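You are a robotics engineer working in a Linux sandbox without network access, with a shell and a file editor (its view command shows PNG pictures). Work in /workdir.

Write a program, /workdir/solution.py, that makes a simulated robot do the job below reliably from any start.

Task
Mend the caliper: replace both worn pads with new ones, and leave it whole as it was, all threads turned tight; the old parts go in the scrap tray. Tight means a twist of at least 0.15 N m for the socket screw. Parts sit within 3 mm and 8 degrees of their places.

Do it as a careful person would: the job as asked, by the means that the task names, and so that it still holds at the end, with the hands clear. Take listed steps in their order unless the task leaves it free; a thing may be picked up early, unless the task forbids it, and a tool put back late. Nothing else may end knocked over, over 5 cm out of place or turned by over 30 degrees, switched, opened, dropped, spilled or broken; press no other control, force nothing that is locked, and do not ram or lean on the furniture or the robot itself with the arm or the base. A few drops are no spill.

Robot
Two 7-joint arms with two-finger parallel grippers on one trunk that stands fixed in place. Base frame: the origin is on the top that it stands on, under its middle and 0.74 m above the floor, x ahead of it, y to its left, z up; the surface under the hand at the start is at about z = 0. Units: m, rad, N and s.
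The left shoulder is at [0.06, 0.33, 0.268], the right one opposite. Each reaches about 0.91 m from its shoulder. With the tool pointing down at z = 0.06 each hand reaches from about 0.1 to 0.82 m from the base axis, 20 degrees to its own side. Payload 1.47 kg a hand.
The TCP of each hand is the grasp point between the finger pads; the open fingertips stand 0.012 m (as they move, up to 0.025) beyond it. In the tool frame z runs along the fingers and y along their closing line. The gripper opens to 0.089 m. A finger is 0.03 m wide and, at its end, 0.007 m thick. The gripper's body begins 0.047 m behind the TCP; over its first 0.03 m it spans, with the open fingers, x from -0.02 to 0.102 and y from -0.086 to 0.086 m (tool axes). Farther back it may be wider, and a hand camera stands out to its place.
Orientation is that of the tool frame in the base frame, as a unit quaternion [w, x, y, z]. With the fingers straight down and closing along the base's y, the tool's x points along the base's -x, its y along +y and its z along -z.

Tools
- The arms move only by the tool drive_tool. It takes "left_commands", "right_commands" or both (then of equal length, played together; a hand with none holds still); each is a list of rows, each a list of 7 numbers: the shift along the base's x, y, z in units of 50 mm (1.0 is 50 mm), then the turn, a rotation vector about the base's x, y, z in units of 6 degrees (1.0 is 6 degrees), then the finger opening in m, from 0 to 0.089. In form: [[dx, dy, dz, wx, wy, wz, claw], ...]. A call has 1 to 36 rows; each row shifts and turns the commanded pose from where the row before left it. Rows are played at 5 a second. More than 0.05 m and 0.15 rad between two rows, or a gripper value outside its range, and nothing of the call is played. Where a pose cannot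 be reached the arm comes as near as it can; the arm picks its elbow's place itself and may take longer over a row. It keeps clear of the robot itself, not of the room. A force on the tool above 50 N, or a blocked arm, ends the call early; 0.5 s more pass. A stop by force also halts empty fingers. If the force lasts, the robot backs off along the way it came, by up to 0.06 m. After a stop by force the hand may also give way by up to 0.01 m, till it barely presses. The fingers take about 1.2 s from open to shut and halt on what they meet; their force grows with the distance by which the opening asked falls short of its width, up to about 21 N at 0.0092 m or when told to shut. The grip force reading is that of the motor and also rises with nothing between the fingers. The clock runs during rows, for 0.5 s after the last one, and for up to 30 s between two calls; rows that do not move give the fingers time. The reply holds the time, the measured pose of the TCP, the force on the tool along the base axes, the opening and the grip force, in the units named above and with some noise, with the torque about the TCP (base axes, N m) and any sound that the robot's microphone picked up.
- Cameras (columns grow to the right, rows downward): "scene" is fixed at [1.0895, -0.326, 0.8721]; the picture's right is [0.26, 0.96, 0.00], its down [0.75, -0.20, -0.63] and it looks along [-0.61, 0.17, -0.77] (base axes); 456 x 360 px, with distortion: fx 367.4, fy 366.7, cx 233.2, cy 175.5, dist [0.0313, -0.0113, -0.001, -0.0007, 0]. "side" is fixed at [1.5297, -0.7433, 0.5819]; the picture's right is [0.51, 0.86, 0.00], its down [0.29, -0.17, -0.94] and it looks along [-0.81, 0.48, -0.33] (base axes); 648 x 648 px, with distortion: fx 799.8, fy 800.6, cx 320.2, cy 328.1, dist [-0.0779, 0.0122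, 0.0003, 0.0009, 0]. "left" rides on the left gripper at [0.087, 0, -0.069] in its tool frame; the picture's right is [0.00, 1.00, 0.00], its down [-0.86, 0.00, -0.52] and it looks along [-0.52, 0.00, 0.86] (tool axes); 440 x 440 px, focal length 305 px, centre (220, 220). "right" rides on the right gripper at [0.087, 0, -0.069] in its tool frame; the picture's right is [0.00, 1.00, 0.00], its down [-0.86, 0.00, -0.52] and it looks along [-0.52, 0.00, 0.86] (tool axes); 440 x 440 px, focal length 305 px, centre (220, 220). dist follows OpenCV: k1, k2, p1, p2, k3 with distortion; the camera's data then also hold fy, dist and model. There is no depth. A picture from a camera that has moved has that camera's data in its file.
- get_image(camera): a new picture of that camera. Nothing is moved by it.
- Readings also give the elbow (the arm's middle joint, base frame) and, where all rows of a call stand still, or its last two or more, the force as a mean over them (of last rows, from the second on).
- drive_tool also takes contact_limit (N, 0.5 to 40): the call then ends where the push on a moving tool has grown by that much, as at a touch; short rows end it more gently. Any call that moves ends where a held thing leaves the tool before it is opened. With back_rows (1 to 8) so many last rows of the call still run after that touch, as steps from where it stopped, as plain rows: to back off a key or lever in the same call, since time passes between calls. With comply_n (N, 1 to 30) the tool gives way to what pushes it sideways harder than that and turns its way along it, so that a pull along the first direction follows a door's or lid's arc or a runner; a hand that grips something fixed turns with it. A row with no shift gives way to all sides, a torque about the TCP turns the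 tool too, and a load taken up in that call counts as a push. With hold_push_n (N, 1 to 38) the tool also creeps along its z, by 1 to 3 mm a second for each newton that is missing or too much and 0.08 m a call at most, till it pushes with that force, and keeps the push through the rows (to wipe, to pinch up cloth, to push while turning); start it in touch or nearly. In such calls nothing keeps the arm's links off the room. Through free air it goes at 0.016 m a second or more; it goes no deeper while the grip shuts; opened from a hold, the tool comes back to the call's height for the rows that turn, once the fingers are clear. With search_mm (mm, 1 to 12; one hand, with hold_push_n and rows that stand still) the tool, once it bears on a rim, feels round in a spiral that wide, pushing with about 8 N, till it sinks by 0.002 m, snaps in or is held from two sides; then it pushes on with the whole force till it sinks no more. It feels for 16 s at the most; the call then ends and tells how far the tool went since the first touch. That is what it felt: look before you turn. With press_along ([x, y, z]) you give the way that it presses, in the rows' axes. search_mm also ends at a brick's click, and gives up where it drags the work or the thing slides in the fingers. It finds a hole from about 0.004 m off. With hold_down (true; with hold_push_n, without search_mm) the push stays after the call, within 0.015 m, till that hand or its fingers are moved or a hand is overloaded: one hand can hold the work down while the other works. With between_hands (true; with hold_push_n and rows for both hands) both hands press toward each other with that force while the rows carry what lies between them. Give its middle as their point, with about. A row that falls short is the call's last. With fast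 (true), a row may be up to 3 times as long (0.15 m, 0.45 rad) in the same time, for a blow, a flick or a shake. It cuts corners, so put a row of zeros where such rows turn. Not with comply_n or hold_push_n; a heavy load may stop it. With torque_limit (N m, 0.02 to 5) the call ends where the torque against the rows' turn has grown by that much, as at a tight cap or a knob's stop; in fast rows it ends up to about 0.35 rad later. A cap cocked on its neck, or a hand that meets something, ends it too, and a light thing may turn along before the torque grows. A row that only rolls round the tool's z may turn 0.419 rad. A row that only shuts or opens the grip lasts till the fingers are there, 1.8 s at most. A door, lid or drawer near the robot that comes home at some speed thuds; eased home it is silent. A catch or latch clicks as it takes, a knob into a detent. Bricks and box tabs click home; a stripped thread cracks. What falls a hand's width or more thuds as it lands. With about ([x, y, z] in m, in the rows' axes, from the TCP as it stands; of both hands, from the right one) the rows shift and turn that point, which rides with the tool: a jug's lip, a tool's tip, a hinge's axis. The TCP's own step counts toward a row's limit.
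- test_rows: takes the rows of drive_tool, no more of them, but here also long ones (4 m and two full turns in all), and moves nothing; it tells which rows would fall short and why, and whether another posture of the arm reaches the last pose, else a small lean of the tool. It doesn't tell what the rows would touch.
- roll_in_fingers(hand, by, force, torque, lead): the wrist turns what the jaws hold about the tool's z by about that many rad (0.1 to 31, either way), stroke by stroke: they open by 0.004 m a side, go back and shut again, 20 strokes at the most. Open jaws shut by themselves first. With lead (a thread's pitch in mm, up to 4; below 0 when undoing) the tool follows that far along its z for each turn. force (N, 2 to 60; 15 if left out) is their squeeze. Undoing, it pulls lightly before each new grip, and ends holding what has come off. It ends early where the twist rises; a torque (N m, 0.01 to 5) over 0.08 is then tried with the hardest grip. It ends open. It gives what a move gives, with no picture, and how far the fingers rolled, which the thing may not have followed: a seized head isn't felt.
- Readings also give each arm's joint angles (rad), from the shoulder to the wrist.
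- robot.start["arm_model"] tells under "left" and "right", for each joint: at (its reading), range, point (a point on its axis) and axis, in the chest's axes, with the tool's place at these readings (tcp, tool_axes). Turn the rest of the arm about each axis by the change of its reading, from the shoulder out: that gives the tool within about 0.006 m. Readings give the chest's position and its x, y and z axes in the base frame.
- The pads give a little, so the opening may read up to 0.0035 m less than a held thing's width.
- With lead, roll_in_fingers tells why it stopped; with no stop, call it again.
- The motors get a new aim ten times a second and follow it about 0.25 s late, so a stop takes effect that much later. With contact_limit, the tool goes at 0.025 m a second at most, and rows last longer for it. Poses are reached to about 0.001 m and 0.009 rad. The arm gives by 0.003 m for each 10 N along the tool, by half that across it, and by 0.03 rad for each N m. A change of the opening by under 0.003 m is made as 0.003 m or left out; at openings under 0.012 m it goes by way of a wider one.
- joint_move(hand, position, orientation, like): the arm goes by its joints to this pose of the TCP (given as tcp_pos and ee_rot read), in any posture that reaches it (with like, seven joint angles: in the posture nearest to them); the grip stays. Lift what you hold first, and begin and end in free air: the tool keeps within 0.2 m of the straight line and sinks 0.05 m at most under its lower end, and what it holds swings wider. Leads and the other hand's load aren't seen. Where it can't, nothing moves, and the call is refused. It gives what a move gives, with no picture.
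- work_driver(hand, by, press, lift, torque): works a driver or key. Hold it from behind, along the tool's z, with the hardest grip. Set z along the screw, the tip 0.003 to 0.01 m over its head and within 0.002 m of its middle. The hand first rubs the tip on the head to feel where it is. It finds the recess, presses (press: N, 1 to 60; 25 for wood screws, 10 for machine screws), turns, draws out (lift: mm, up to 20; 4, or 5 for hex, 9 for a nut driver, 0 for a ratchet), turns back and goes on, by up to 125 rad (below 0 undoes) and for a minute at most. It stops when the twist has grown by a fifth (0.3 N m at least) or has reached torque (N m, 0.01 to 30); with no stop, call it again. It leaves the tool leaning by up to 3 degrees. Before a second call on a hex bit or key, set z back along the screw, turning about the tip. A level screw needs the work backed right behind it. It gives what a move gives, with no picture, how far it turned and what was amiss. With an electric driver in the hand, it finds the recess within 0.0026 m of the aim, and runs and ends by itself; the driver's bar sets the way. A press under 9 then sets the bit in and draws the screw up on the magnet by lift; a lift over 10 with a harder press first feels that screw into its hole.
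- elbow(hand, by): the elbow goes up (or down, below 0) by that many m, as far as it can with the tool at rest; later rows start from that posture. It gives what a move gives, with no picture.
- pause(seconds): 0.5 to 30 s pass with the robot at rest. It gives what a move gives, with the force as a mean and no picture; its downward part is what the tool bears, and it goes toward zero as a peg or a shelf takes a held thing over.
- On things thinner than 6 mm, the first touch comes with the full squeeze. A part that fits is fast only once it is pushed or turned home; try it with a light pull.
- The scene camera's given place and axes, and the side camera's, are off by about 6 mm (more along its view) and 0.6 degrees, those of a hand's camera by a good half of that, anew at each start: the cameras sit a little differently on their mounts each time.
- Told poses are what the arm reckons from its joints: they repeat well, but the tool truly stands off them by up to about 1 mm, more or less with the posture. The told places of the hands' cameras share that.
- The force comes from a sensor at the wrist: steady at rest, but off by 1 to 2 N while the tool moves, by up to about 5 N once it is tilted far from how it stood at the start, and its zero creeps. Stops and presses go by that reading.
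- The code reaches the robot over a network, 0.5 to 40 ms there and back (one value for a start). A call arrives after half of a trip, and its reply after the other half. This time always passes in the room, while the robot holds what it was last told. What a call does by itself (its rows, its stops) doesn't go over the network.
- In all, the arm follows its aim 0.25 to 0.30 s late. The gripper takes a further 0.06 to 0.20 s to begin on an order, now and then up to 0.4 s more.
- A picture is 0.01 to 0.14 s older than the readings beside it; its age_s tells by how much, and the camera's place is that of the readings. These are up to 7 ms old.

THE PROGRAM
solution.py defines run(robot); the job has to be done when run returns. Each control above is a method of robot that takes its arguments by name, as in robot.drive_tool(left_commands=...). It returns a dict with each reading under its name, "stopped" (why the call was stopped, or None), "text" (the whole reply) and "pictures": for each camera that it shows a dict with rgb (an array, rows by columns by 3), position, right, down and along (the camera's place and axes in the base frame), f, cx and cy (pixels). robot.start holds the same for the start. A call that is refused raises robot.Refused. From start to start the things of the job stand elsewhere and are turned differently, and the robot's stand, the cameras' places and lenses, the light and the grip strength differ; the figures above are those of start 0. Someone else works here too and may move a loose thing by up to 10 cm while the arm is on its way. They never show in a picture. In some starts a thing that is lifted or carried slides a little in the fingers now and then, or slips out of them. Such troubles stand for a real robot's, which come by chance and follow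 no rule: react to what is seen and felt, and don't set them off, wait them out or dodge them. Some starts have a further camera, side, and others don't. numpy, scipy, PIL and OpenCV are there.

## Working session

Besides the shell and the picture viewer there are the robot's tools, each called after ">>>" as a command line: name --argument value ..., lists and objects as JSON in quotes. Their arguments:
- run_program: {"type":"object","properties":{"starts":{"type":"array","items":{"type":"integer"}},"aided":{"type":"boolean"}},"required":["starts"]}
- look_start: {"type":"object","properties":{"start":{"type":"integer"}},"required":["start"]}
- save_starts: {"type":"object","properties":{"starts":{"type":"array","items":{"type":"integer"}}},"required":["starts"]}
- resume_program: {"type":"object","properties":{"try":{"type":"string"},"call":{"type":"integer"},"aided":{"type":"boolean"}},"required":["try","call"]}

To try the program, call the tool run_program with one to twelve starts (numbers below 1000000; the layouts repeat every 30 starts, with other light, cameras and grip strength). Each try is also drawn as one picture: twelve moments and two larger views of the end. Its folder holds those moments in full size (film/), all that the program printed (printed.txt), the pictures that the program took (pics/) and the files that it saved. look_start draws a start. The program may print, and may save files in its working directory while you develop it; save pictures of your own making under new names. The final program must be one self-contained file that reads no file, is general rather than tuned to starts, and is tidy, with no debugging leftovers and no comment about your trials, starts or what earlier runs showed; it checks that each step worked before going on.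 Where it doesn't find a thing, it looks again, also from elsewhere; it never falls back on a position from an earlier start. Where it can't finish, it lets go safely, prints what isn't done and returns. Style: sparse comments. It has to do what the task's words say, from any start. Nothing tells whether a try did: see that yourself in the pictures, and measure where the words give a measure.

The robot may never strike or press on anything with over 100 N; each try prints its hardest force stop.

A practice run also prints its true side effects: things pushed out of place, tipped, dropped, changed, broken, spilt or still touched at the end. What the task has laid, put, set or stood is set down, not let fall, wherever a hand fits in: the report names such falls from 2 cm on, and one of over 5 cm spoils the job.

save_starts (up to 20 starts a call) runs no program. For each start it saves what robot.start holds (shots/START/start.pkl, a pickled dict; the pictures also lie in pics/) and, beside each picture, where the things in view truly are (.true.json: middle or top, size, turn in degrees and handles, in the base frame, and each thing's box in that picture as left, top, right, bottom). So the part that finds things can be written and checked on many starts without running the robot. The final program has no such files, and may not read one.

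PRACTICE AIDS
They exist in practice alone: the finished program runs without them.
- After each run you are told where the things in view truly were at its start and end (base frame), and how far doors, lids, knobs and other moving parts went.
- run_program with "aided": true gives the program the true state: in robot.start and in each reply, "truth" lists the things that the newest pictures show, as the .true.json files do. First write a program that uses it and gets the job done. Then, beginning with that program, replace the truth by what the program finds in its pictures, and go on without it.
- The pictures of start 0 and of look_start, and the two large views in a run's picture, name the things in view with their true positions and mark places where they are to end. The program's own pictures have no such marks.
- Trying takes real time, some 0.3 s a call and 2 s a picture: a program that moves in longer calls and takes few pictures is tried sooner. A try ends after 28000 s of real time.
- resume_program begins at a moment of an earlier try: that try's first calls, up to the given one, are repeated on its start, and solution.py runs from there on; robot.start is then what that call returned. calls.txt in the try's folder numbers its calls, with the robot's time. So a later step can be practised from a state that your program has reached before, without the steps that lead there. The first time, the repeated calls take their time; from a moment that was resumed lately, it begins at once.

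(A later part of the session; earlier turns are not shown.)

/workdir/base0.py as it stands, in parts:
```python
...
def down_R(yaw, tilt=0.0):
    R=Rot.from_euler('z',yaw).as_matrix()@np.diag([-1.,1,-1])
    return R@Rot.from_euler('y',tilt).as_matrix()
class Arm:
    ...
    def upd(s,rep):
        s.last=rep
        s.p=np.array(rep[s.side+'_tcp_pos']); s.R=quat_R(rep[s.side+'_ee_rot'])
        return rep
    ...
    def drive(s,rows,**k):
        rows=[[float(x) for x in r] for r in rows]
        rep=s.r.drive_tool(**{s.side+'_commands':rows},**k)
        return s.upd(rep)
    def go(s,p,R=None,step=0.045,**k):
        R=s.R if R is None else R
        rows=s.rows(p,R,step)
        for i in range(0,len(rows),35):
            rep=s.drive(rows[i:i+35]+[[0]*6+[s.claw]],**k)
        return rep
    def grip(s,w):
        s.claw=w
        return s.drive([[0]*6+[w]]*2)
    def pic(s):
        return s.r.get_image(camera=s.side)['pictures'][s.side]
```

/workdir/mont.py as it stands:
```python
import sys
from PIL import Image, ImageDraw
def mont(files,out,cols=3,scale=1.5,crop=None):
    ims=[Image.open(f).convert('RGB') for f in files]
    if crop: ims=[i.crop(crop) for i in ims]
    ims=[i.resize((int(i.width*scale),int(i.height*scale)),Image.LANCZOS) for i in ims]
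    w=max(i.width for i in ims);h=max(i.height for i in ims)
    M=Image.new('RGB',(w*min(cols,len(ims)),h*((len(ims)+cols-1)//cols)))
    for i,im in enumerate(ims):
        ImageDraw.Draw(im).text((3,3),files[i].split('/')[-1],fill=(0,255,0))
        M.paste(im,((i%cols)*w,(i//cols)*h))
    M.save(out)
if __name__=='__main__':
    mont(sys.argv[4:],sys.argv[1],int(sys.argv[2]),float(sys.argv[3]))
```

View /workdir/v/a.png

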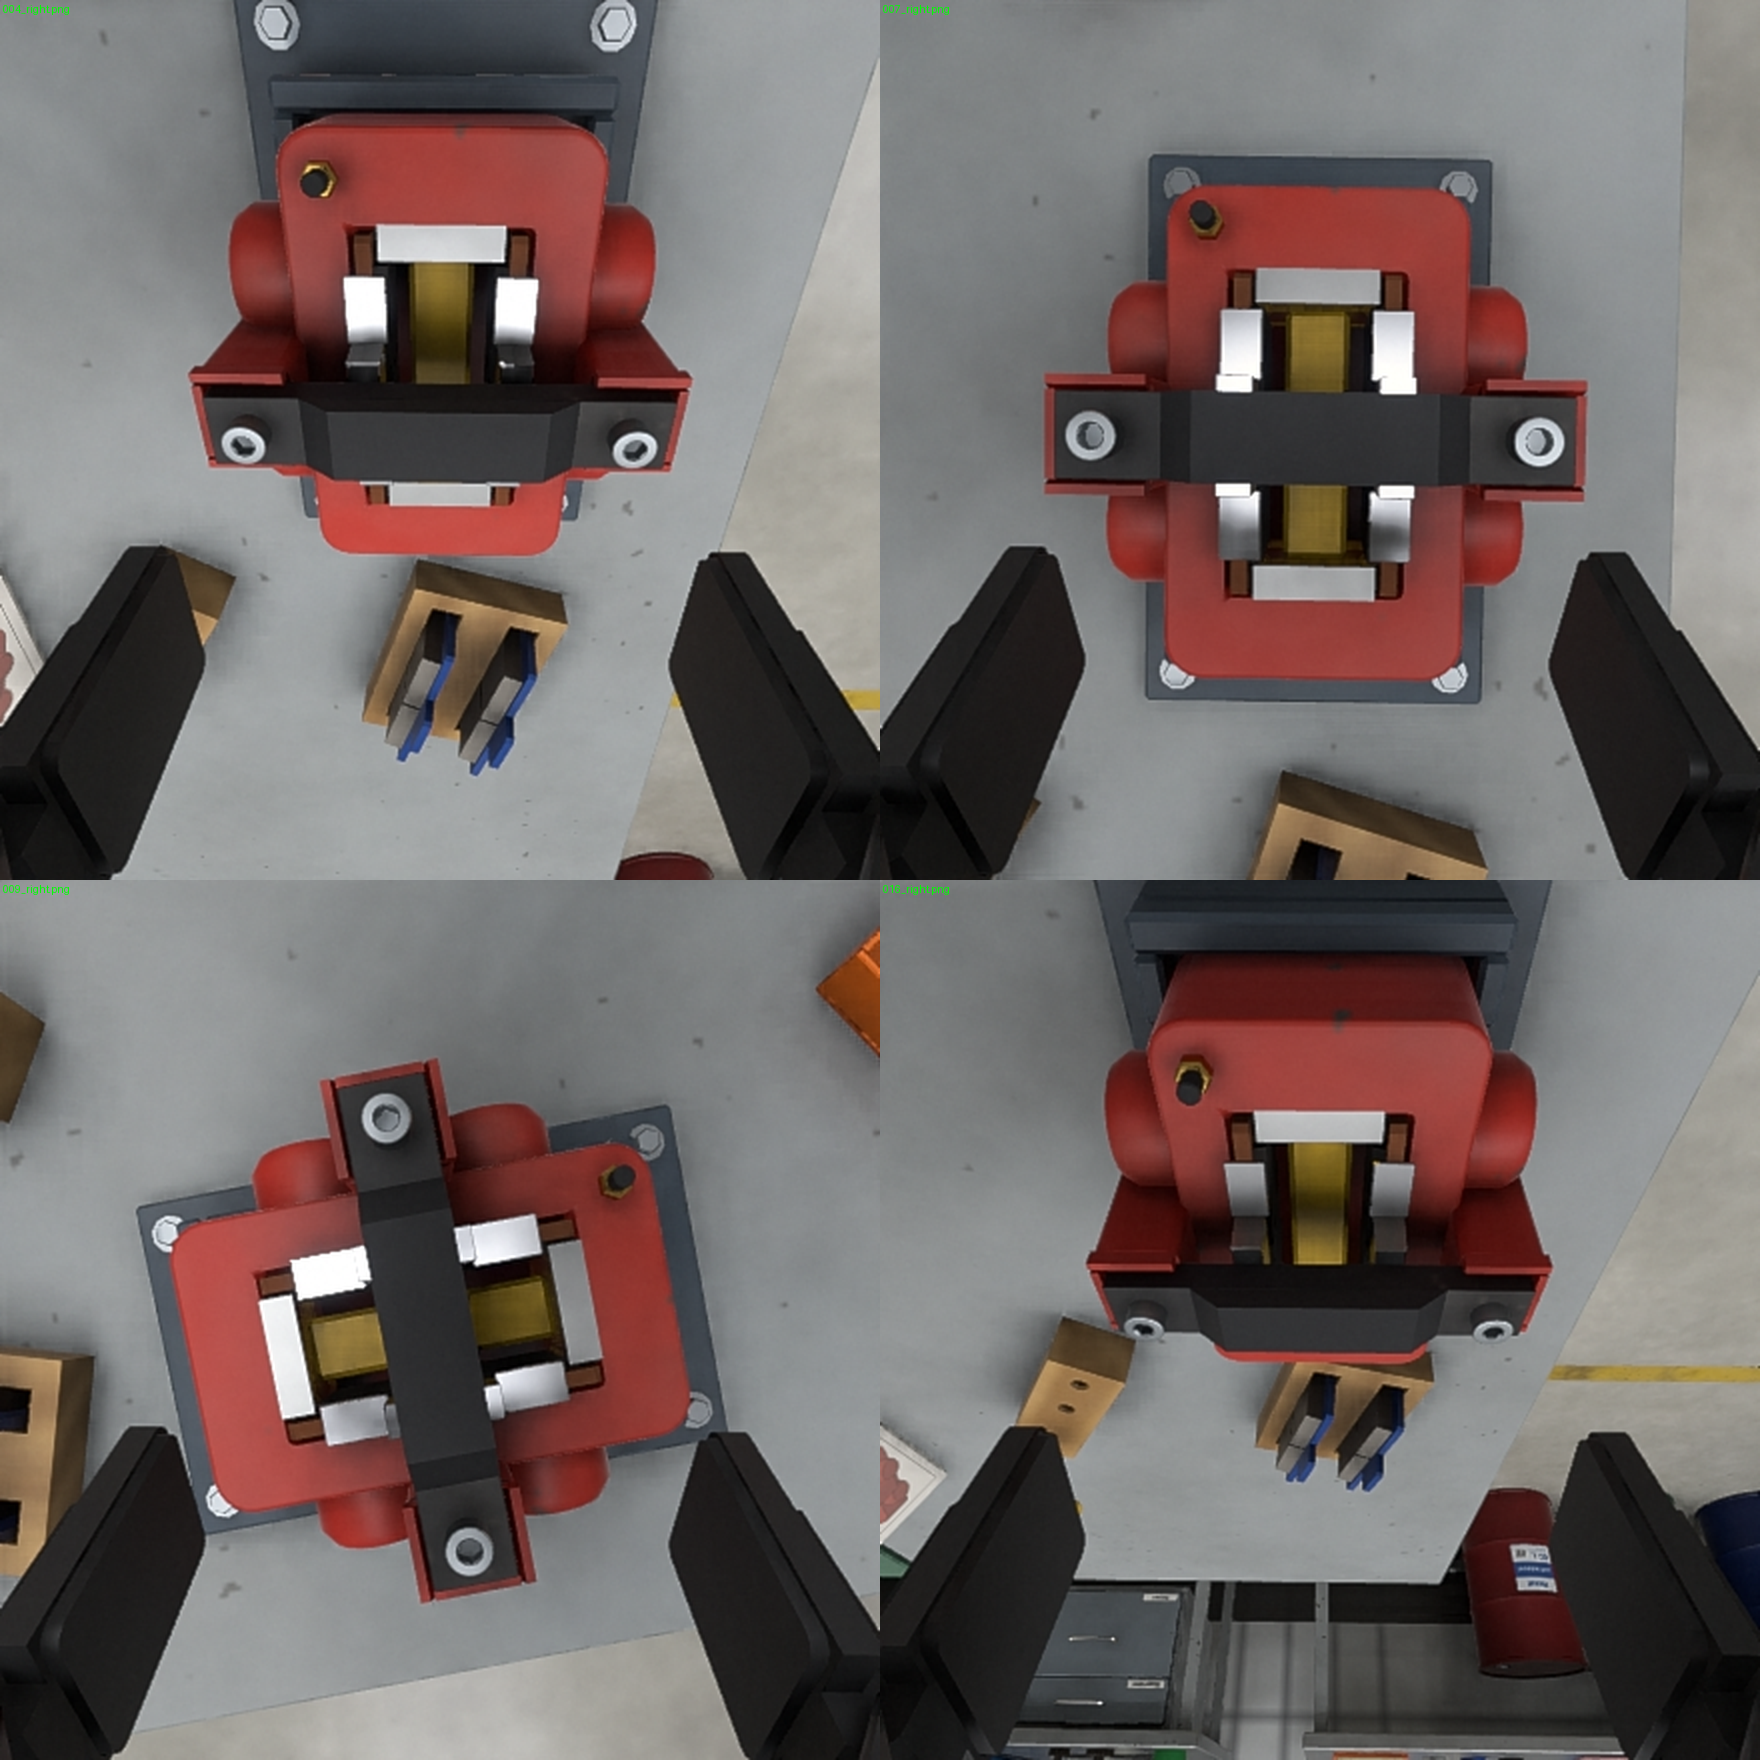

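View /workdir/v/b.png

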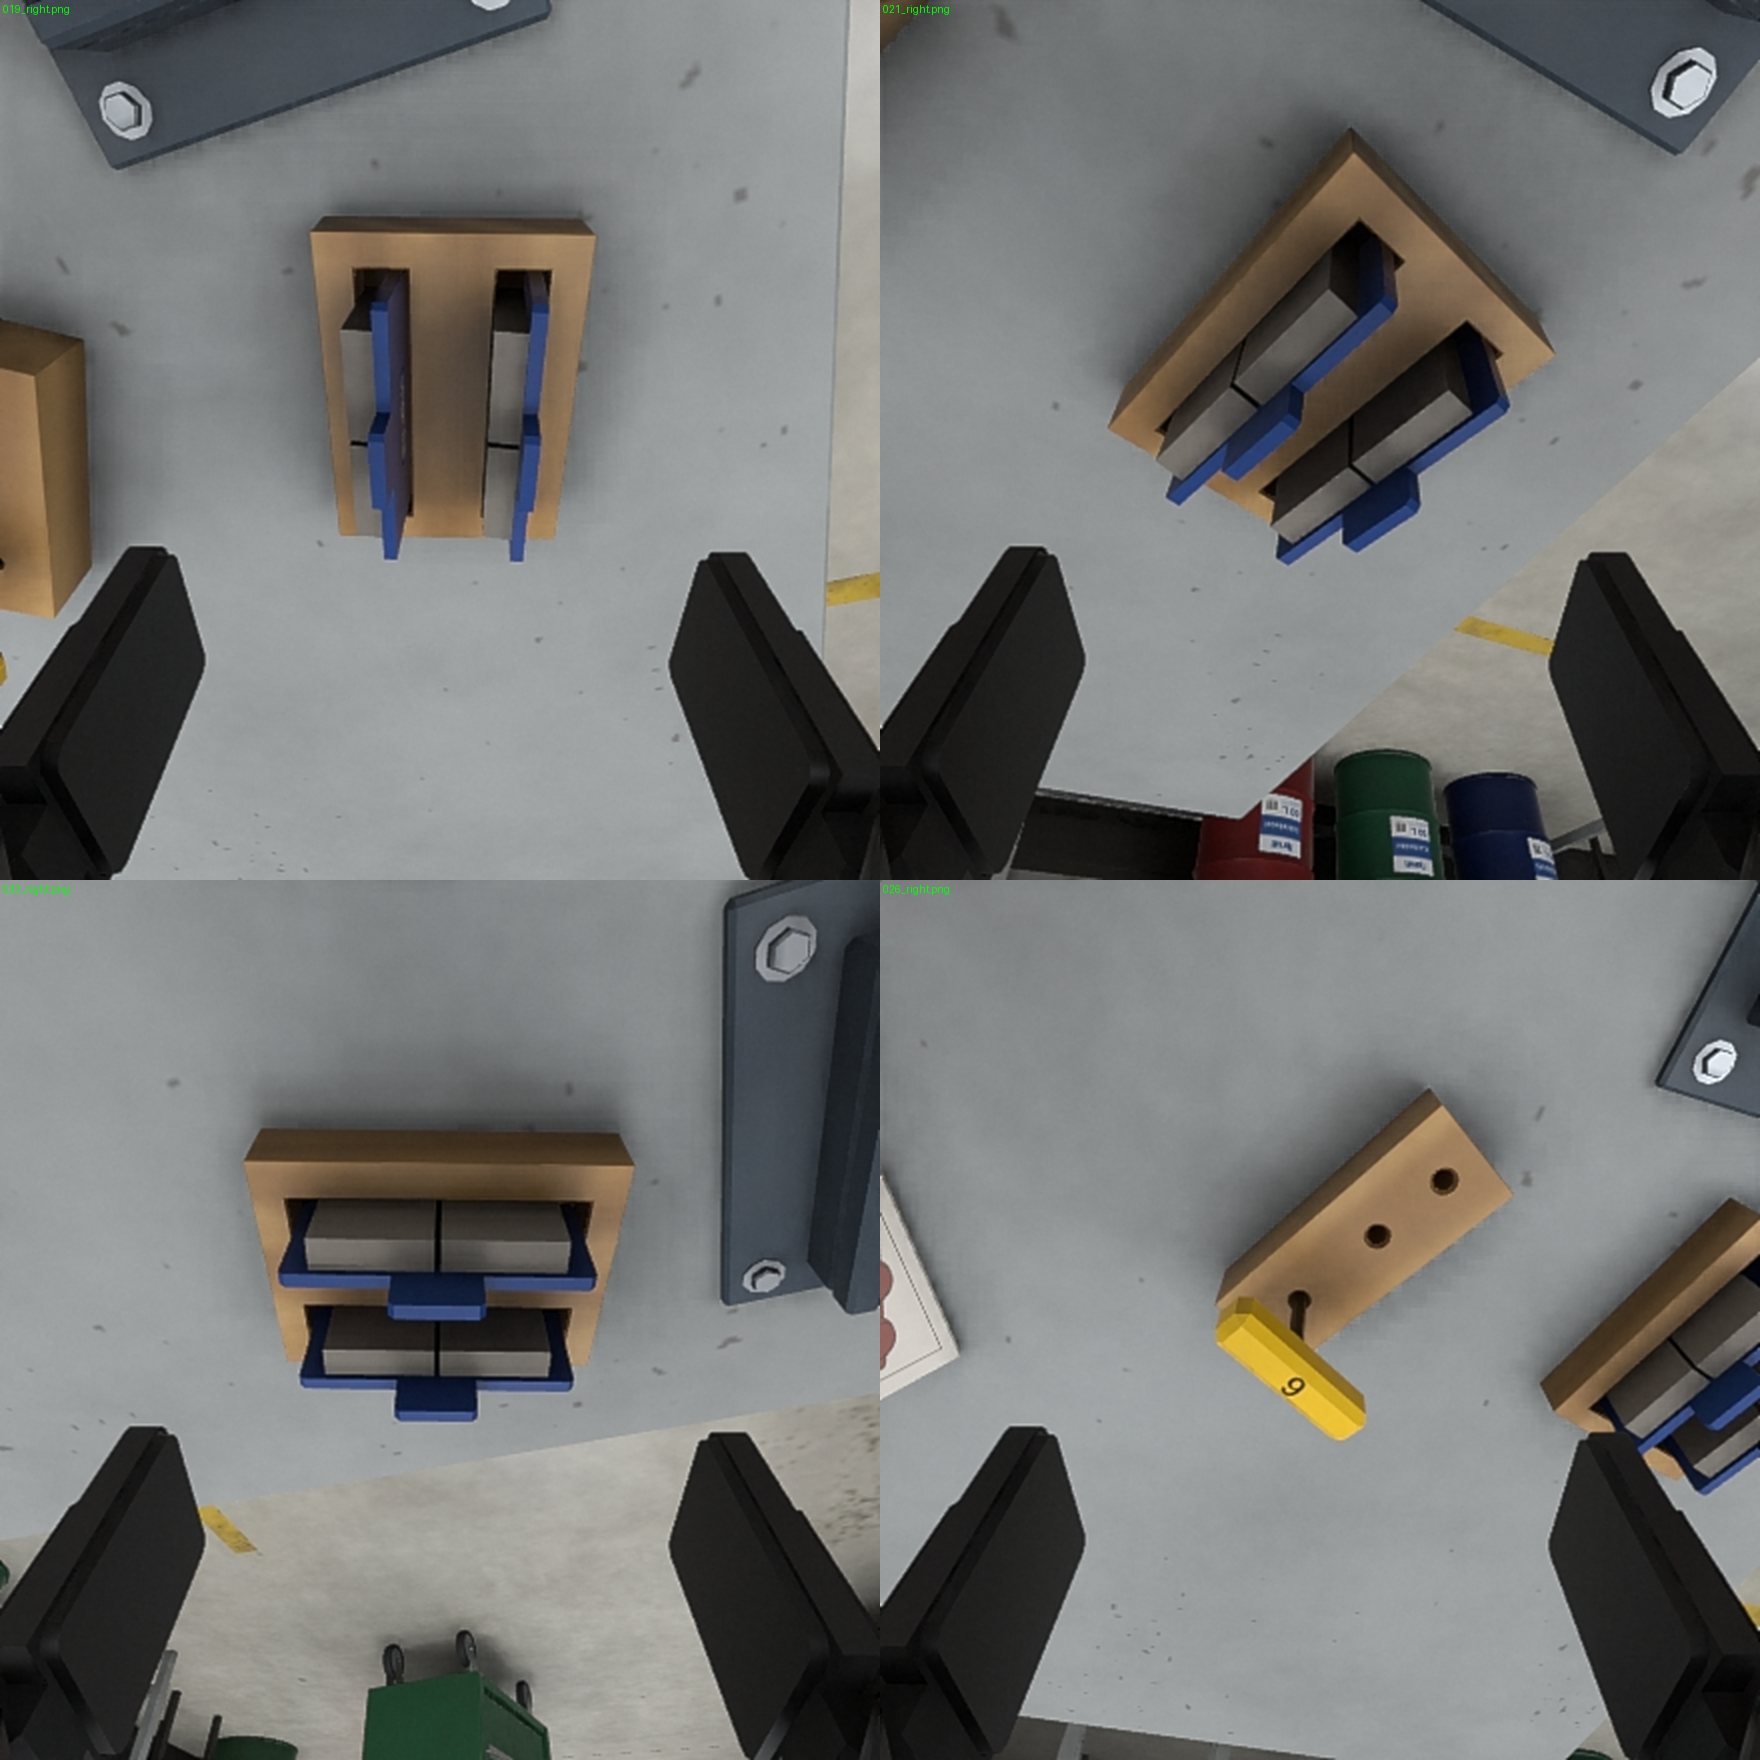

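```bash
cd /workdir; cat base0.py > solution.py; cat >> solution.py <<'E'
def short(rep,side='right'):
    return ' | '.join(l for l in rep['text'].split('\n') if not l.startswith(('left_' if side=='right' else 'right_','chest')))
def run(robot):
    st=robot.start
    a=Arm(robot,'right',st)
    def look(T,yaw,dist,tilt):
        R=down_R(np.radians(yaw),np.radians(tilt))
        al=R@np.array([-0.52,0,0.856]); cam=np.array(T)-al*dist
        p=cam-R@np.array([0.087,0,-0.069])
        rep=a.go(p,R)
        print(np.round(p,3),short(rep))
        r=robot.get_image(camera='right')
    a.go([0.5,-0.25,0.35],down_R(np.radians(-90)))
    a.go([0.52,-0.28,0.33],down_R(np.radians(-136)))
    L=np.array([0.364,-0.46,0.0]); n=np.array([0.72,0.695,0]); u=np.array([-0.695,0.72,0])
    for h,f in ((0.19,-0.025),(0.07,0.05)):
        for k in ((-0.13,0,0.13) if h>0.1 else (0.13,0,-0.13)):
            look(L+u*k+n*f+[0,0,h+0.01],-136,0.19,-10)
E
```

```text
(no output)
```

>>> run_program --starts '[0]'

```text
start 0: the program ran to its end; ended at 14 s after 14 calls; force stops 0; side effects: none; picture: runs/004_start0/film.png
truly, at the start (base frame, m): new brake pad middle [0.762, -0.29, 0.04], turned 118.0 degrees; pad spring middle [0.583, -0.124, 0.099], turned 135.0 degrees; new brake pad middle [0.719, -0.313, 0.04], turned 118.0 degrees; pad spring middle [0.549, -0.158, 0.099], turned 135.0 degrees; retaining bar middle [0.566, -0.141, 0.119], turned 135.0 degrees; socket screw middle [0.607, -0.1, 0.114], turned 135.0 degrees; socket screw middle [0.525, -0.182, 0.114], turned 135.0 degrees; worn pad middle [0.582, -0.125, 0.072], turned 135.0 degrees; worn pad middle [0.55, -0.157, 0.072], turned -45.0 degrees; scrap tray top [0.272, 0.018, 0.004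], turned 169.0 degrees; leaflet middle [0.364, -0.46, 0.133], turned 134.0 degrees; brake caliper middle [0.566, -0.141, 0.072], turned 135.0 degrees; hex key middle [0.599, -0.461, 0.054], turned -167.0 degrees; scrap tray middle [0.272, 0.018, 0.015], turned 169.0 degrees; key holder middle [0.591, -0.427, 0.018], turned 103.0 degrees
truly, at the end (base frame, m): new brake pad middle [0.762, -0.29, 0.04], turned 118.0 degrees; pad spring middle [0.583, -0.124, 0.099], turned 135.0 degrees; new brake pad middle [0.719, -0.313, 0.04], turned 118.0 degrees; pad spring middle [0.549, -0.158, 0.099], turned 135.0 degrees; retaining bar middle [0.566, -0.141, 0.119], turned 135.0 degrees; socket screw middle [0.607, -0.1, 0.114], turned 135.0 degrees; socket screw middle [0.525, -0.182, 0.114], turned 135.0 degrees; worn pad middle [0.582, -0.125, 0.072], turned 135.0 degrees; worn pad middle [0.55, -0.157, 0.072], turned -45.0 degrees; scrap tray top [0.272, 0.018, 0.004], turned 169.0 degrees; hex key middle [0.599, -0.461, 0.054], turned -167.0 degrees; leaflet middle [0.364, -0.46, 0.133], turned 134.0 degrees; key holder middle [0.591, -0.427, 0.018], turned 103.0 degrees; pad holder middle [0.742, -0.301, 0.013], turned 118.0 degrees; brake caliper middle [0.566, -0.141, 0.072], turned 135.0 degrees; scrap tray middle [0.272, 0.018, 0.015], turned 169.0 degrees
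tcp_pos: [0.4558, -0.5515, 0.2901] | right_ee_rot: [0.032, 0.924, 0.373, -0.08] | right_wrist_force: [0.3, 0.3, 0.0] | right_moment: [-0.03, 0.05, 0.01] | right_opening: 0.0887 | right_finger_force: 0.1 | right_joint angles: [0.543, -0.061, -0.946, 1.895, -0.211, 1.358, -1.117] | right_elbow: [0.093, -0.3599, 0.562] | right joints allow a turn about the tool's z of: [4.189, -1.92]
[ 0.366 -0.458  0.29 ] t: 8.7 | right_tcp_pos: [0.366, -0.4581, 0.2901] | right_ee_rot: [0.034, 0.924, 0.373, -0.081] | right_wrist_force: [-0.2, 0.4, 0.2] | right_moment: [-0.04, -0.02, 0.02] | right_opening: 0.0887 | right_finger_force: 0.0 | right_joint angles: [0.522, -0.564, -0.634, 2.25, -0.447, 1.504, -0.721] | right_elbow: [-0.029, -0.417, 0.5379] | right joints allow a turn about the tool's z of: [4.189, -3.316]
[ 0.276 -0.364  0.29 ] t: 10.0 | right_tcp_pos: [0.2761, -0.3643, 0.2899] | right_ee_rot: [0.034, 0.924, 0.373, -0.081] | right_wrist_force: [0.1, 0.0, -0.1] | right_moment: [0.0, 0.01, 0.01] | right_opening: 0.0887 | right_finger_force: 0.0 | right_joint angles: [0.48, -0.874, -0.325, 2.492, -0.332, 1.656, -0.483] | right_elbow: [-0.1031, -0.4341, 0.4939] | right joints allow a turn about the tool's z of: [5.76, -4.014]
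[ 0.33  -0.312  0.17 ] t: 11.6 | right_tcp_pos: [0.3297, -0.3123, 0.1705] | right_ee_rot: [0.029, 0.923, 0.374, -0.083] | right_wrist_force: [0.4, -0.1, 0.1] | right_moment: [0.02, 0.05, 0.01] | right_opening: 0.0887 | right_finger_force: 0.1 | right_joint angles: [0.572, -0.555, -0.405, 2.656, -0.314, 1.182, -0.384] | right_elbow: [-0.024, -0.409, 0.543] | right joints allow a turn about the tool's z of: [4.887, -3.665]
[ 0.42  -0.406  0.17 ] t: 13.1 | right_tcp_pos: [0.4199, -0.4062, 0.1703] | right_ee_rot: [0.035, 0.924, 0.372, -0.08] | right_wrist_force: [0.0, 0.0, 0.1] | right_moment: [0.0, -0.01, 0.01] | right_opening: 0.0887 | right_finger_force: 0.0 | right_joint angles: [0.522, -0.232, -0.63, 2.395, -0.309, 1.07, -0.684] | right_elbow: [0.0531, -0.37, 0.5631] | right joints allow a turn about the tool's z of: [3.84, -2.967]
[ 0.51  -0.499  0.17 ] t: 14.4 | right_tcp_pos: [0.5113, -0.4997, 0.17] | right_ee_rot: [0.031, 0.922, 0.376, -0.082] | right_wrist_force: [0.2, 0.4, 0.2] | right_moment: [-0.06, 0.02, 0.01] | right_opening: 0.0887 | right_finger_force: 0.0 | right_joint angles: [0.407, 0.22, -0.745, 2.004, -0.005, 1.059, -1.105] | right_elbow: [0.1671, -0.323, 0.5459] | right joints allow a turn about the tool's z of: [4.887, -1.92]
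```

```bash
cd /workdir; python3 - <<'E'
import glob
from PIL import Image
fs=sorted(glob.glob('runs/004_start0/pics/0*_right.png'))[1:]
print(fs)
ims=[Image.open(f).convert('RGB').crop((40,0,400,400)).rotate(180).resize((648,720),Image.LANCZOS) for f in fs]
M=Image.new('RGB',(648*3,1440))
for i,k in enumerate([0,1,2,5,4,3]): M.paste(ims[k],((i%3)*648,(i//3)*720))
M.save('v/a.png')
E
```

```text
['runs/004_start0/pics/005_right.png', 'runs/004_start0/pics/007_right.png', 'runs/004_start0/pics/009_right.png', 'runs/004_start0/pics/012_right.png', 'runs/004_start0/pics/014_right.png', 'runs/004_start0/pics/016_right.png']
```

View /workdir/v/a.png

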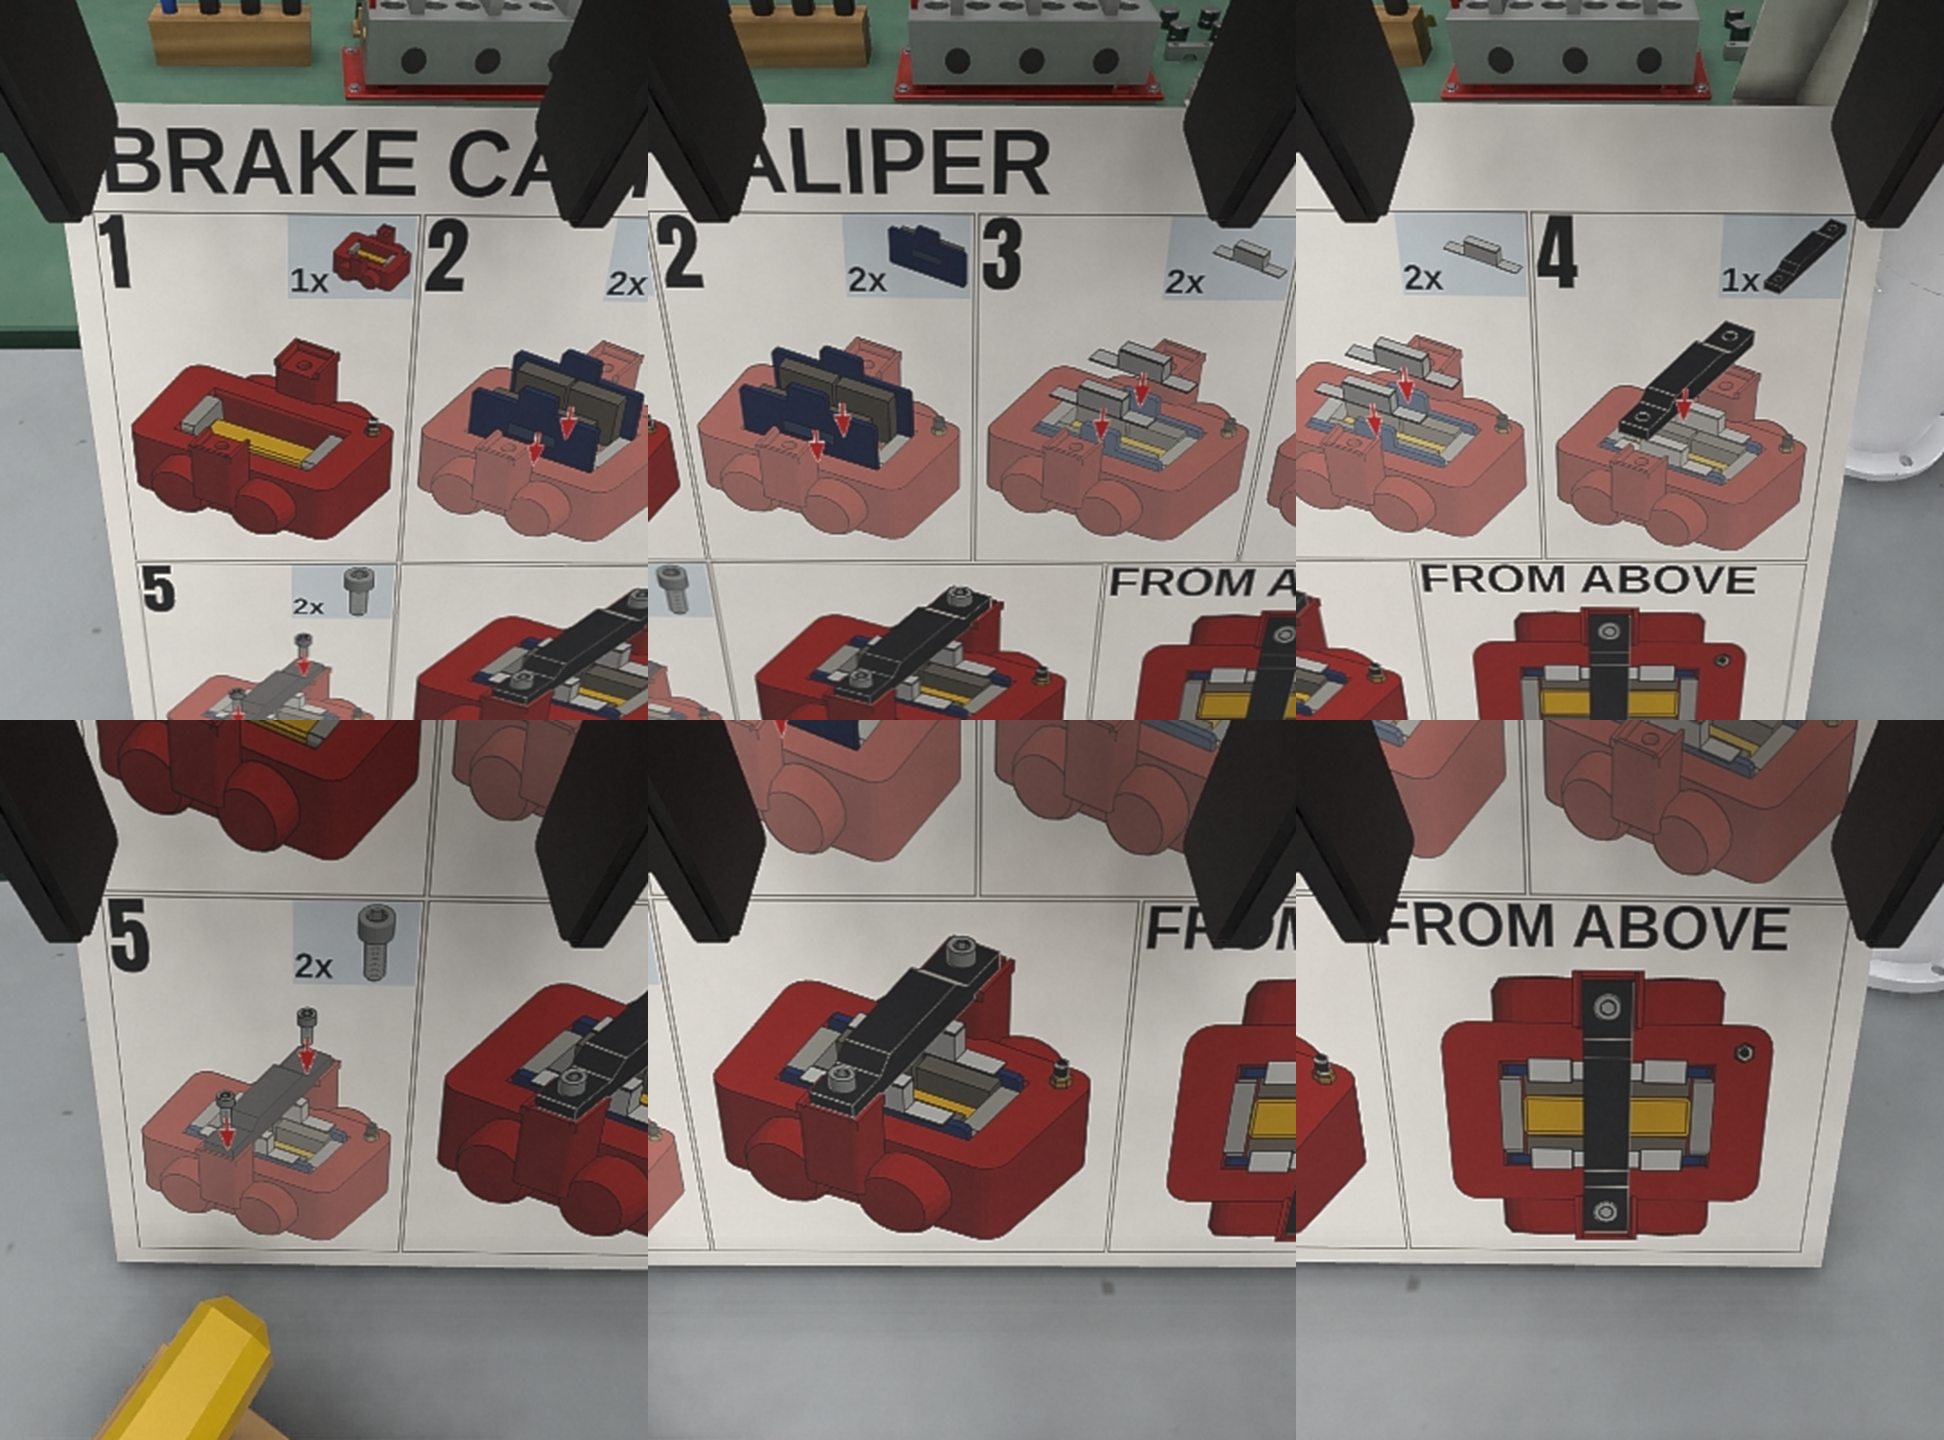

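```bash
cd /workdir; cat >> base0.py <<'E'
def short(rep,side='right'):
    return ' | '.join(l.replace(side+'_','') for l in rep['text'].split('\n') if not l.startswith(('left_' if side=='right' else 'right_','chest')))
def fine(a,p,R=None,n=3):
    R=a.R if R is None else R
    rep=a.go(p,R)
    for i in range(n):
        e=np.array(p)-a.p; w=Rot.from_matrix(R@a.R.T).as_rotvec()
        print('   err',np.round(e*1000,2),np.round(w*1000,1))
        if np.linalg.norm(e)<0.0003 and np.linalg.norm(w)<0.003: break
        rep=a.go(p,R)
    return rep
E
cat base0.py > solution.py; cat >> solution.py <<'E'
def run(robot):
    st=robot.start
    a=Arm(robot,'right',st)
    a.go([0.5,-0.27,0.33],down_R(np.radians(-45)))
    fine(a,[0.52,-0.29,0.04],down_R(np.radians(-45)))
    for w in (0.089,0.06,0.04,0.025,0.013,0.006,0.0):
        a.go([0.52,-0.29,0.033]); print(short(a.grip(w)))
        rep=a.drive([[0,0,-0.02,0,0,0,w]]*26,contact_limit=3)
        print(w,short(rep))
        a.go([0.52,-0.29,0.033])
        if w in (0.025,0.006): a.pic()
    a.go([0.52,-0.29,0.2]); a.grip(0.028)
    S=np.array([0.566+0.058*0.7071,-0.1414+0.058*0.7071,0.16])
    a.go(S+[0,0,0.04],down_R(np.radians(-135)))
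    fine(a,S,down_R(np.radians(-135)))
    a.pic()
    rep=a.drive([[0,0,-0.02,0,0,0,a.claw]]*26,contact_limit=3)
    print(short(rep))
    fine(a,a.p+[0,0,0.003],down_R(np.radians(-135)))
    a.pic()
    print(short(a.grip(0)))
    a.pic()
    t=time.time()
    rep=a.upd(robot.roll_in_fingers(hand='right',by=-3,force=60,lead=-1.25,torque=1.0)); print(short(rep),time.time()-t)
    print({k:v for k,v in rep.items() if not k.startswith(('left','right_','text','chest'))})
    a.pic()
E
```

```text
(no output)
```

>>> run_program --starts '[0]'

```text
start 0: the program ran to its end; ended at 92 s after 53 calls; force stops 0; side effects: none; picture: runs/005_start0/film.png
truly, at the start (base frame, m): new brake pad middle [0.762, -0.29, 0.04], turned 118.0 degrees; pad spring middle [0.583, -0.124, 0.099], turned 135.0 degrees; new brake pad middle [0.719, -0.313, 0.04], turned 118.0 degrees; pad spring middle [0.549, -0.158, 0.099], turned 135.0 degrees; retaining bar middle [0.566, -0.141, 0.119], turned 135.0 degrees; socket screw middle [0.607, -0.1, 0.114], turned 135.0 degrees; socket screw middle [0.525, -0.182, 0.114], turned 135.0 degrees; worn pad middle [0.582, -0.125, 0.072], turned 135.0 degrees; worn pad middle [0.55, -0.157, 0.072], turned -45.0 degrees; scrap tray top [0.272, 0.018, 0.004], turned 169.0 degrees; leaflet middle [0.364, -0.46, 0.133], turned 134.0 degrees; brake caliper middle [0.566, -0.141, 0.072], turned 135.0 degrees; hex key middle [0.599, -0.461, 0.054], turned -167.0 degrees; scrap tray middle [0.272, 0.018, 0.015], turned 169.0 degrees; key holder middle [0.591, -0.427, 0.018], turned 103.0 degrees
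truly, at the end (base frame, m): new brake pad middle [0.762, -0.29, 0.04], turned 118.0 degrees; pad spring middle [0.583, -0.125, 0.099], turned 135.0 degrees; new brake pad middle [0.719, -0.313, 0.04], turned 118.0 degrees; pad spring middle [0.549, -0.159, 0.099], turned 135.0 degrees; retaining bar middle [0.566, -0.142, 0.119], turned 135.0 degrees; socket screw middle [0.607, -0.101, 0.115], turned 135.0 degrees; socket screw middle [0.525, -0.183, 0.114], turned 135.0 degrees; worn pad middle [0.582, -0.126, 0.072], turned 135.0 degrees; worn pad middle [0.55, -0.158, 0.072], turned -45.0 degrees; scrap tray top [0.272, 0.018, 0.004], turned 169.0 degrees; brake caliper middle [0.566, -0.142, 0.072], turned 135.0 degrees; pad holder middle [0.742, -0.301, 0.013], turned 118.0 degrees; scrap tray middle [0.272, 0.018, 0.015], turned 169.0 degrees; key holder middle [0.591, -0.427, 0.018], turned 103.0 degrees; hex key middle [0.599, -0.461, 0.054], turned -167.0 degrees; leaflet middle [0.364, -0.46, 0.133], turned 134.0 degrees
924, 0.003] | wrist_force: [0.0, 0.1, 0.1] | mean force: [-0.14, -0.02, 0.1] | moment: [-0.01, 0.0, 0.01] | opening: 0.0 | finger_force: 17.1 | joint angles: [0.801, 0.414, -0.702, 2.258, 0.48, 0.611, -2.615] | elbow: [0.192, -0.243, 0.5201] | right joints allow a turn about the tool's z of: [6.109, -0.698]
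0.0 t: 50.3 | tcp_pos: [0.5202, -0.2897, 0.0246] | ee_rot: [0.001, 0.383, 0.924, 0.003] | wrist_force: [-0.3, 0.4, 0.4] | moment: [-0.05, -0.01, 0.0] | opening: 0.0 | finger_force: 17.0 | joint angles: [0.782, 0.435, -0.679, 2.258, 0.503, 0.593, -2.632] | elbow: [0.1971, -0.241, 0.5171] | right joints allow a turn about the tool's z of: [6.109, -1.571] | stopped in row 11 (right hand): the force on the tool changed by as much as was asked; the commanded pose now lies on the row's line, as far along as the tool got
   err [ 0.41  0.21 -0.2 ] [-1.2  8.2  4. ]
   err [-0.99  0.41 -0.6 ] [-2.6  1.1 -6.8]
   err [ 0.31 -0.49  0.7 ] [ 5.2 -2.2  4. ]
t: 66.6 | tcp_pos: [0.6068, -0.1003, 0.1396] | ee_rot: [-0.001, 0.925, 0.381, 0.0] | wrist_force: [-0.1, -0.4, 0.6] | moment: [0.04, 0.04, 0.01] | opening: 0.0281 | finger_force: 0.2 | joint angles: [1.044, 0.66, -0.834, 1.609, 0.534, 1.114, -0.71] | elbow: [0.1982, -0.1698, 0.478] | right joints allow a turn about the tool's z of: [1.222, -2.618] | stopped in row 25 (right hand): the force on the tool changed by as much as was asked; the commanded pose now lies on the row's line, as far along as the tool got
   err [ 0.1  0.2 -0.1] [-1.8 -0.8 -5. ]
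   err [0.2 0.3 0.1] [-1.8 -0.8 -5. ]
   err [0.2 0.3 0.2] [-1.8 -0.8  4. ]
t: 71.7 | tcp_pos: [0.6074, -0.0994, 0.1425] | ee_rot: [0.002, 0.925, 0.381, -0.002] | wrist_force: [0.4, 0.1, -0.1] | mean force: [0.03, -0.05, -0.07] | moment: [-0.07, -0.05, -0.01] | opening: 0.024 | finger_force: 21.2 | joint angles: [1.042, 0.663, -0.834, 1.593, 0.524, 1.127, -0.702] | elbow: [0.1989, -0.1699, 0.4769] | right joints allow a turn about the tool's z of: [1.222, -2.618]
t: 91.7 | tcp_pos: [0.5928, -0.0843, 0.1459] | ee_rot: [0.004, 0.413, 0.911, -0.001] | wrist_force: [-0.2, 0.0, 0.3] | mean force: [-0.1, 0.16, 0.24] | moment: [-0.02, -0.03, 0.01] | opening: 0.0 | finger_force: 15.7 | joint angles: [0.829, 0.51, -0.48, 1.655, 0.257, 1.037, -2.018] | elbow: [0.2022, -0.211, 0.501] | fingers rolled: -1.466 | strokes: 2 | stopped: the grip shut on nothing 77.57318043708801
{'stopped': 'the grip shut on nothing', 't': 91.7, 'fingers rolled': -1.466, 'strokes': 2, 'pictures': {}}
```

```bash
cd /workdir; cat runs/005_start0/printed.txt | sed 's/joint angles.*tool.s z of//' | cut -c1-330; cat runs/005_start0/calls.txt | tr '\n' ';'; python3 mont.py v/a.png 3 1.4 $(ls runs/005_start0/pics/*right.png | tail -n +2)
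```

```text
   err [0.8 0.1 0.7] [0.8 1.8 2.3]
   err [-0.5 -0.8 -0.1] [-1.2 -8.2  0.5]
   err [-0.2  0.2 -0.2] [ 3.4  2.9 -8.4]
t: 8.8 | tcp_pos: [0.5202, -0.2903, 0.0323] | ee_rot: [0.001, 0.384, 0.924, 0.0] | wrist_force: [0.3, 0.0, 0.1] | mean force: [0.32, 0.03, 0.3] | moment: [-0.01, 0.04, 0.01] | opening: 0.0887 | finger_force: 0.1 | : [6.109, -0.698]
0.089 t: 13.9 | tcp_pos: [0.52, -0.2901, 0.0125] | ee_rot: [0.0, 0.383, 0.924, 0.003] | wrist_force: [0.3, 0.1, 1.0] | moment: [-0.03, 0.05, 0.0] | opening: 0.0887 | finger_force: 0.0 | : [6.109, -1.571] | stopped in row 23 (right hand): the force on the tool changed by as much as was asked; the commanded pose now lies on the ro
t: 17.7 | tcp_pos: [0.5209, -0.2904, 0.0327] | ee_rot: [0.001, 0.383, 0.924, 0.004] | wrist_force: [0.1, 0.3, 0.2] | mean force: [0.22, 0.36, 0.24] | moment: [-0.05, 0.02, 0.0] | opening: 0.06 | finger_force: 0.1 | : [6.109, -0.698]
0.06 t: 21.1 | tcp_pos: [0.5211, -0.29, 0.0214] | ee_rot: [0.0, 0.384, 0.924, 0.003] | wrist_force: [-0.1, 0.0, 0.3] | moment: [-0.01, -0.03, 0.01] | opening: 0.06 | finger_force: 0.1 | : [6.109, -1.571] | stopped in row 14 (right hand): the force on the tool changed by as much as was asked; the commanded pose now lies on the ro
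t: 24.3 | tcp_pos: [0.5203, -0.2903, 0.0323] | ee_rot: [0.001, 0.383, 0.924, 0.003] | wrist_force: [0.2, 0.4, 0.0] | mean force: [0.18, 0.4, -0.01] | moment: [-0.06, 0.03, 0.01] | opening: 0.0399 | finger_force: 0.1 | : [6.109, -0.698]
0.04 t: 27.2 | tcp_pos: [0.5206, -0.2905, 0.0243] | ee_rot: [0.0, 0.383, 0.924, 0.003] | wrist_force: [-0.4, -0.1, 1.1] | moment: [-0.01, 0.0, 0.0] | opening: 0.0399 | finger_force: 0.0 | : [6.109, -1.571] | stopped in row 12 (right hand): the force on the tool changed by as much as was asked; the commanded pose now lies on the 
t: 30.4 | tcp_pos: [0.5206, -0.2903, 0.0334] | ee_rot: [0.0, 0.383, 0.924, 0.004] | wrist_force: [-0.4, 0.2, 0.0] | mean force: [-0.21, 0.08, 0.05] | moment: [-0.02, -0.06, 0.0] | opening: 0.0248 | finger_force: 0.0 | : [6.109, -0.698]
0.025 t: 32.9 | tcp_pos: [0.5205, -0.2897, 0.0254] | ee_rot: [0.0, 0.383, 0.924, 0.004] | wrist_force: [-0.3, 0.1, 0.6] | moment: [-0.03, -0.04, 0.01] | opening: 0.0248 | finger_force: 0.0 | : [6.109, -1.571] | stopped in row 10 (right hand): the force on the tool changed by as much as was asked; the commanded pose now lies on t
t: 36.1 | tcp_pos: [0.5193, -0.2894, 0.0334] | ee_rot: [0.001, 0.383, 0.924, 0.004] | wrist_force: [0.2, 0.1, 0.1] | mean force: [0.2, 0.25, 0.07] | moment: [-0.02, 0.03, 0.0] | opening: 0.0128 | finger_force: 0.1 | : [6.109, -0.698]
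0.013 t: 38.7 | tcp_pos: [0.5201, -0.2893, 0.0253] | ee_rot: [0.001, 0.383, 0.924, 0.003] | wrist_force: [0.0, 0.2, 0.3] | moment: [-0.03, 0.03, 0.0] | opening: 0.0128 | finger_force: 0.0 | : [6.109, -1.571] | stopped in row 10 (right hand): the force on the tool changed by as much as was asked; the commanded pose now lies on th
t: 41.7 | tcp_pos: [0.5193, -0.2905, 0.0334] | ee_rot: [0.001, 0.383, 0.924, 0.003] | wrist_force: [-0.1, 0.2, -0.2] | mean force: [-0.1, 0.22, -0.22] | moment: [-0.03, -0.02, 0.01] | opening: 0.006 | finger_force: 0.0 | : [6.109, -0.698]
0.006 t: 44.4 | tcp_pos: [0.5202, -0.2902, 0.0251] | ee_rot: [0.001, 0.383, 0.924, 0.003] | wrist_force: [0.0, 0.6, 0.9] | moment: [-0.07, 0.03, 0.01] | opening: 0.006 | finger_force: 0.0 | : [6.109, -1.571] | stopped in row 11 (right hand): the force on the tool changed by as much as was asked; the commanded pose now lies on th
t: 47.6 | tcp_pos: [0.5202, -0.2892, 0.0327] | ee_rot: [0.001, 0.383, 0.924, 0.003] | wrist_force: [0.0, 0.1, 0.1] | mean force: [-0.14, -0.02, 0.1] | moment: [-0.01, 0.0, 0.01] | opening: 0.0 | finger_force: 17.1 | : [6.109, -0.698]
0.0 t: 50.3 | tcp_pos: [0.5202, -0.2897, 0.0246] | ee_rot: [0.001, 0.383, 0.924, 0.003] | wrist_force: [-0.3, 0.4, 0.4] | moment: [-0.05, -0.01, 0.0] | opening: 0.0 | finger_force: 17.0 | : [6.109, -1.571] | stopped in row 11 (right hand): the force on the tool changed by as much as was asked; the commanded pose now lies on the 
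   err [ 0.41  0.21 -0.2 ] [-1.2  8.2  4. ]
   err [-0.99  0.41 -0.6 ] [-2.6  1.1 -6.8]
   err [ 0.31 -0.49  0.7 ] [ 5.2 -2.2  4. ]
t: 66.6 | tcp_pos: [0.6068, -0.1003, 0.1396] | ee_rot: [-0.001, 0.925, 0.381, 0.0] | wrist_force: [-0.1, -0.4, 0.6] | moment: [0.04, 0.04, 0.01] | opening: 0.0281 | finger_force: 0.2 | : [1.222, -2.618] | stopped in row 25 (right hand): the force on the tool changed by as much as was asked; the commanded pose now lies on the row
   err [ 0.1  0.2 -0.1] [-1.8 -0.8 -5. ]
   err [0.2 0.3 0.1] [-1.8 -0.8 -5. ]
   err [0.2 0.3 0.2] [-1.8 -0.8  4. ]
t: 71.7 | tcp_pos: [0.6074, -0.0994, 0.1425] | ee_rot: [0.002, 0.925, 0.381, -0.002] | wrist_force: [0.4, 0.1, -0.1] | mean force: [0.03, -0.05, -0.07] | moment: [-0.07, -0.05, -0.01] | opening: 0.024 | finger_force: 21.2 | : [1.222, -2.618]
t: 91.7 | tcp_pos: [0.5928, -0.0843, 0.1459] | ee_rot: [0.004, 0.413, 0.911, -0.001] | wrist_force: [-0.2, 0.0, 0.3] | mean force: [-0.1, 0.16, 0.24] | moment: [-0.02, -0.03, 0.01] | opening: 0.0 | finger_force: 15.7 | joint angles: [0.829, 0.51, -0.48, 1.655, 0.257, 1.037, -2.018] | elbow: [0.2022, -0.211, 0.501] | fingers roll
{'stopped': 'the grip shut on nothing', 't': 91.7, 'fingers rolled': -1.466, 'strokes': 2, 'pictures': {}}
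1 2.0 s drive_tool;2 4.1 s drive_tool;3 5.0 s drive_tool;4 6.0 s drive_tool;5 6.9 s drive_tool;6 7.8 s drive_tool;7 8.8 s drive_tool;8 13.9 s drive_tool;9 14.9 s drive_tool;10 15.8 s drive_tool;11 17.7 s drive_tool;12 21.1 s drive_tool;13 22.1 s drive_tool;14 23.0 s drive_tool;15 24.3 s drive_tool;16 27.2 s drive_tool;17 28.2 s drive_tool;18 29.1 s drive_tool;19 30.4 s drive_tool;20 32.9 s drive_tool;21 33.9 s drive_tool;22 33.9 s get_image;23 34.8 s drive_tool;24 36.1 s drive_tool;25 38.7 s drive_tool;26 39.7 s drive_tool;27 40.6 s drive_tool;28 41.7 s drive_tool;29 44.4 s drive_tool;30 45.3 s drive_tool;31 45.3 s get_image;32 46.2 s drive_tool;33 47.6 s drive_tool;34 50.3 s drive_tool;35 51.2 s drive_tool;36 52.8 s drive_tool;37 54.3 s drive_tool;38 57.4 s drive_tool;39 58.4 s drive_tool;40 59.3 s drive_tool;41 60.2 s drive_tool;42 61.1 s drive_tool;43 61.1 s get_image;44 66.6 s drive_tool;45 67.5 s drive_tool;46 68.4 s drive_tool;47 69.4 s drive_tool;48 70.3 s drive_tool;49 70.3 s get_image;50 71.7 s drive_tool;51 71.7 s get_image;52 91.7 s roll_in_fingers;53 91.7 s get_image;
```

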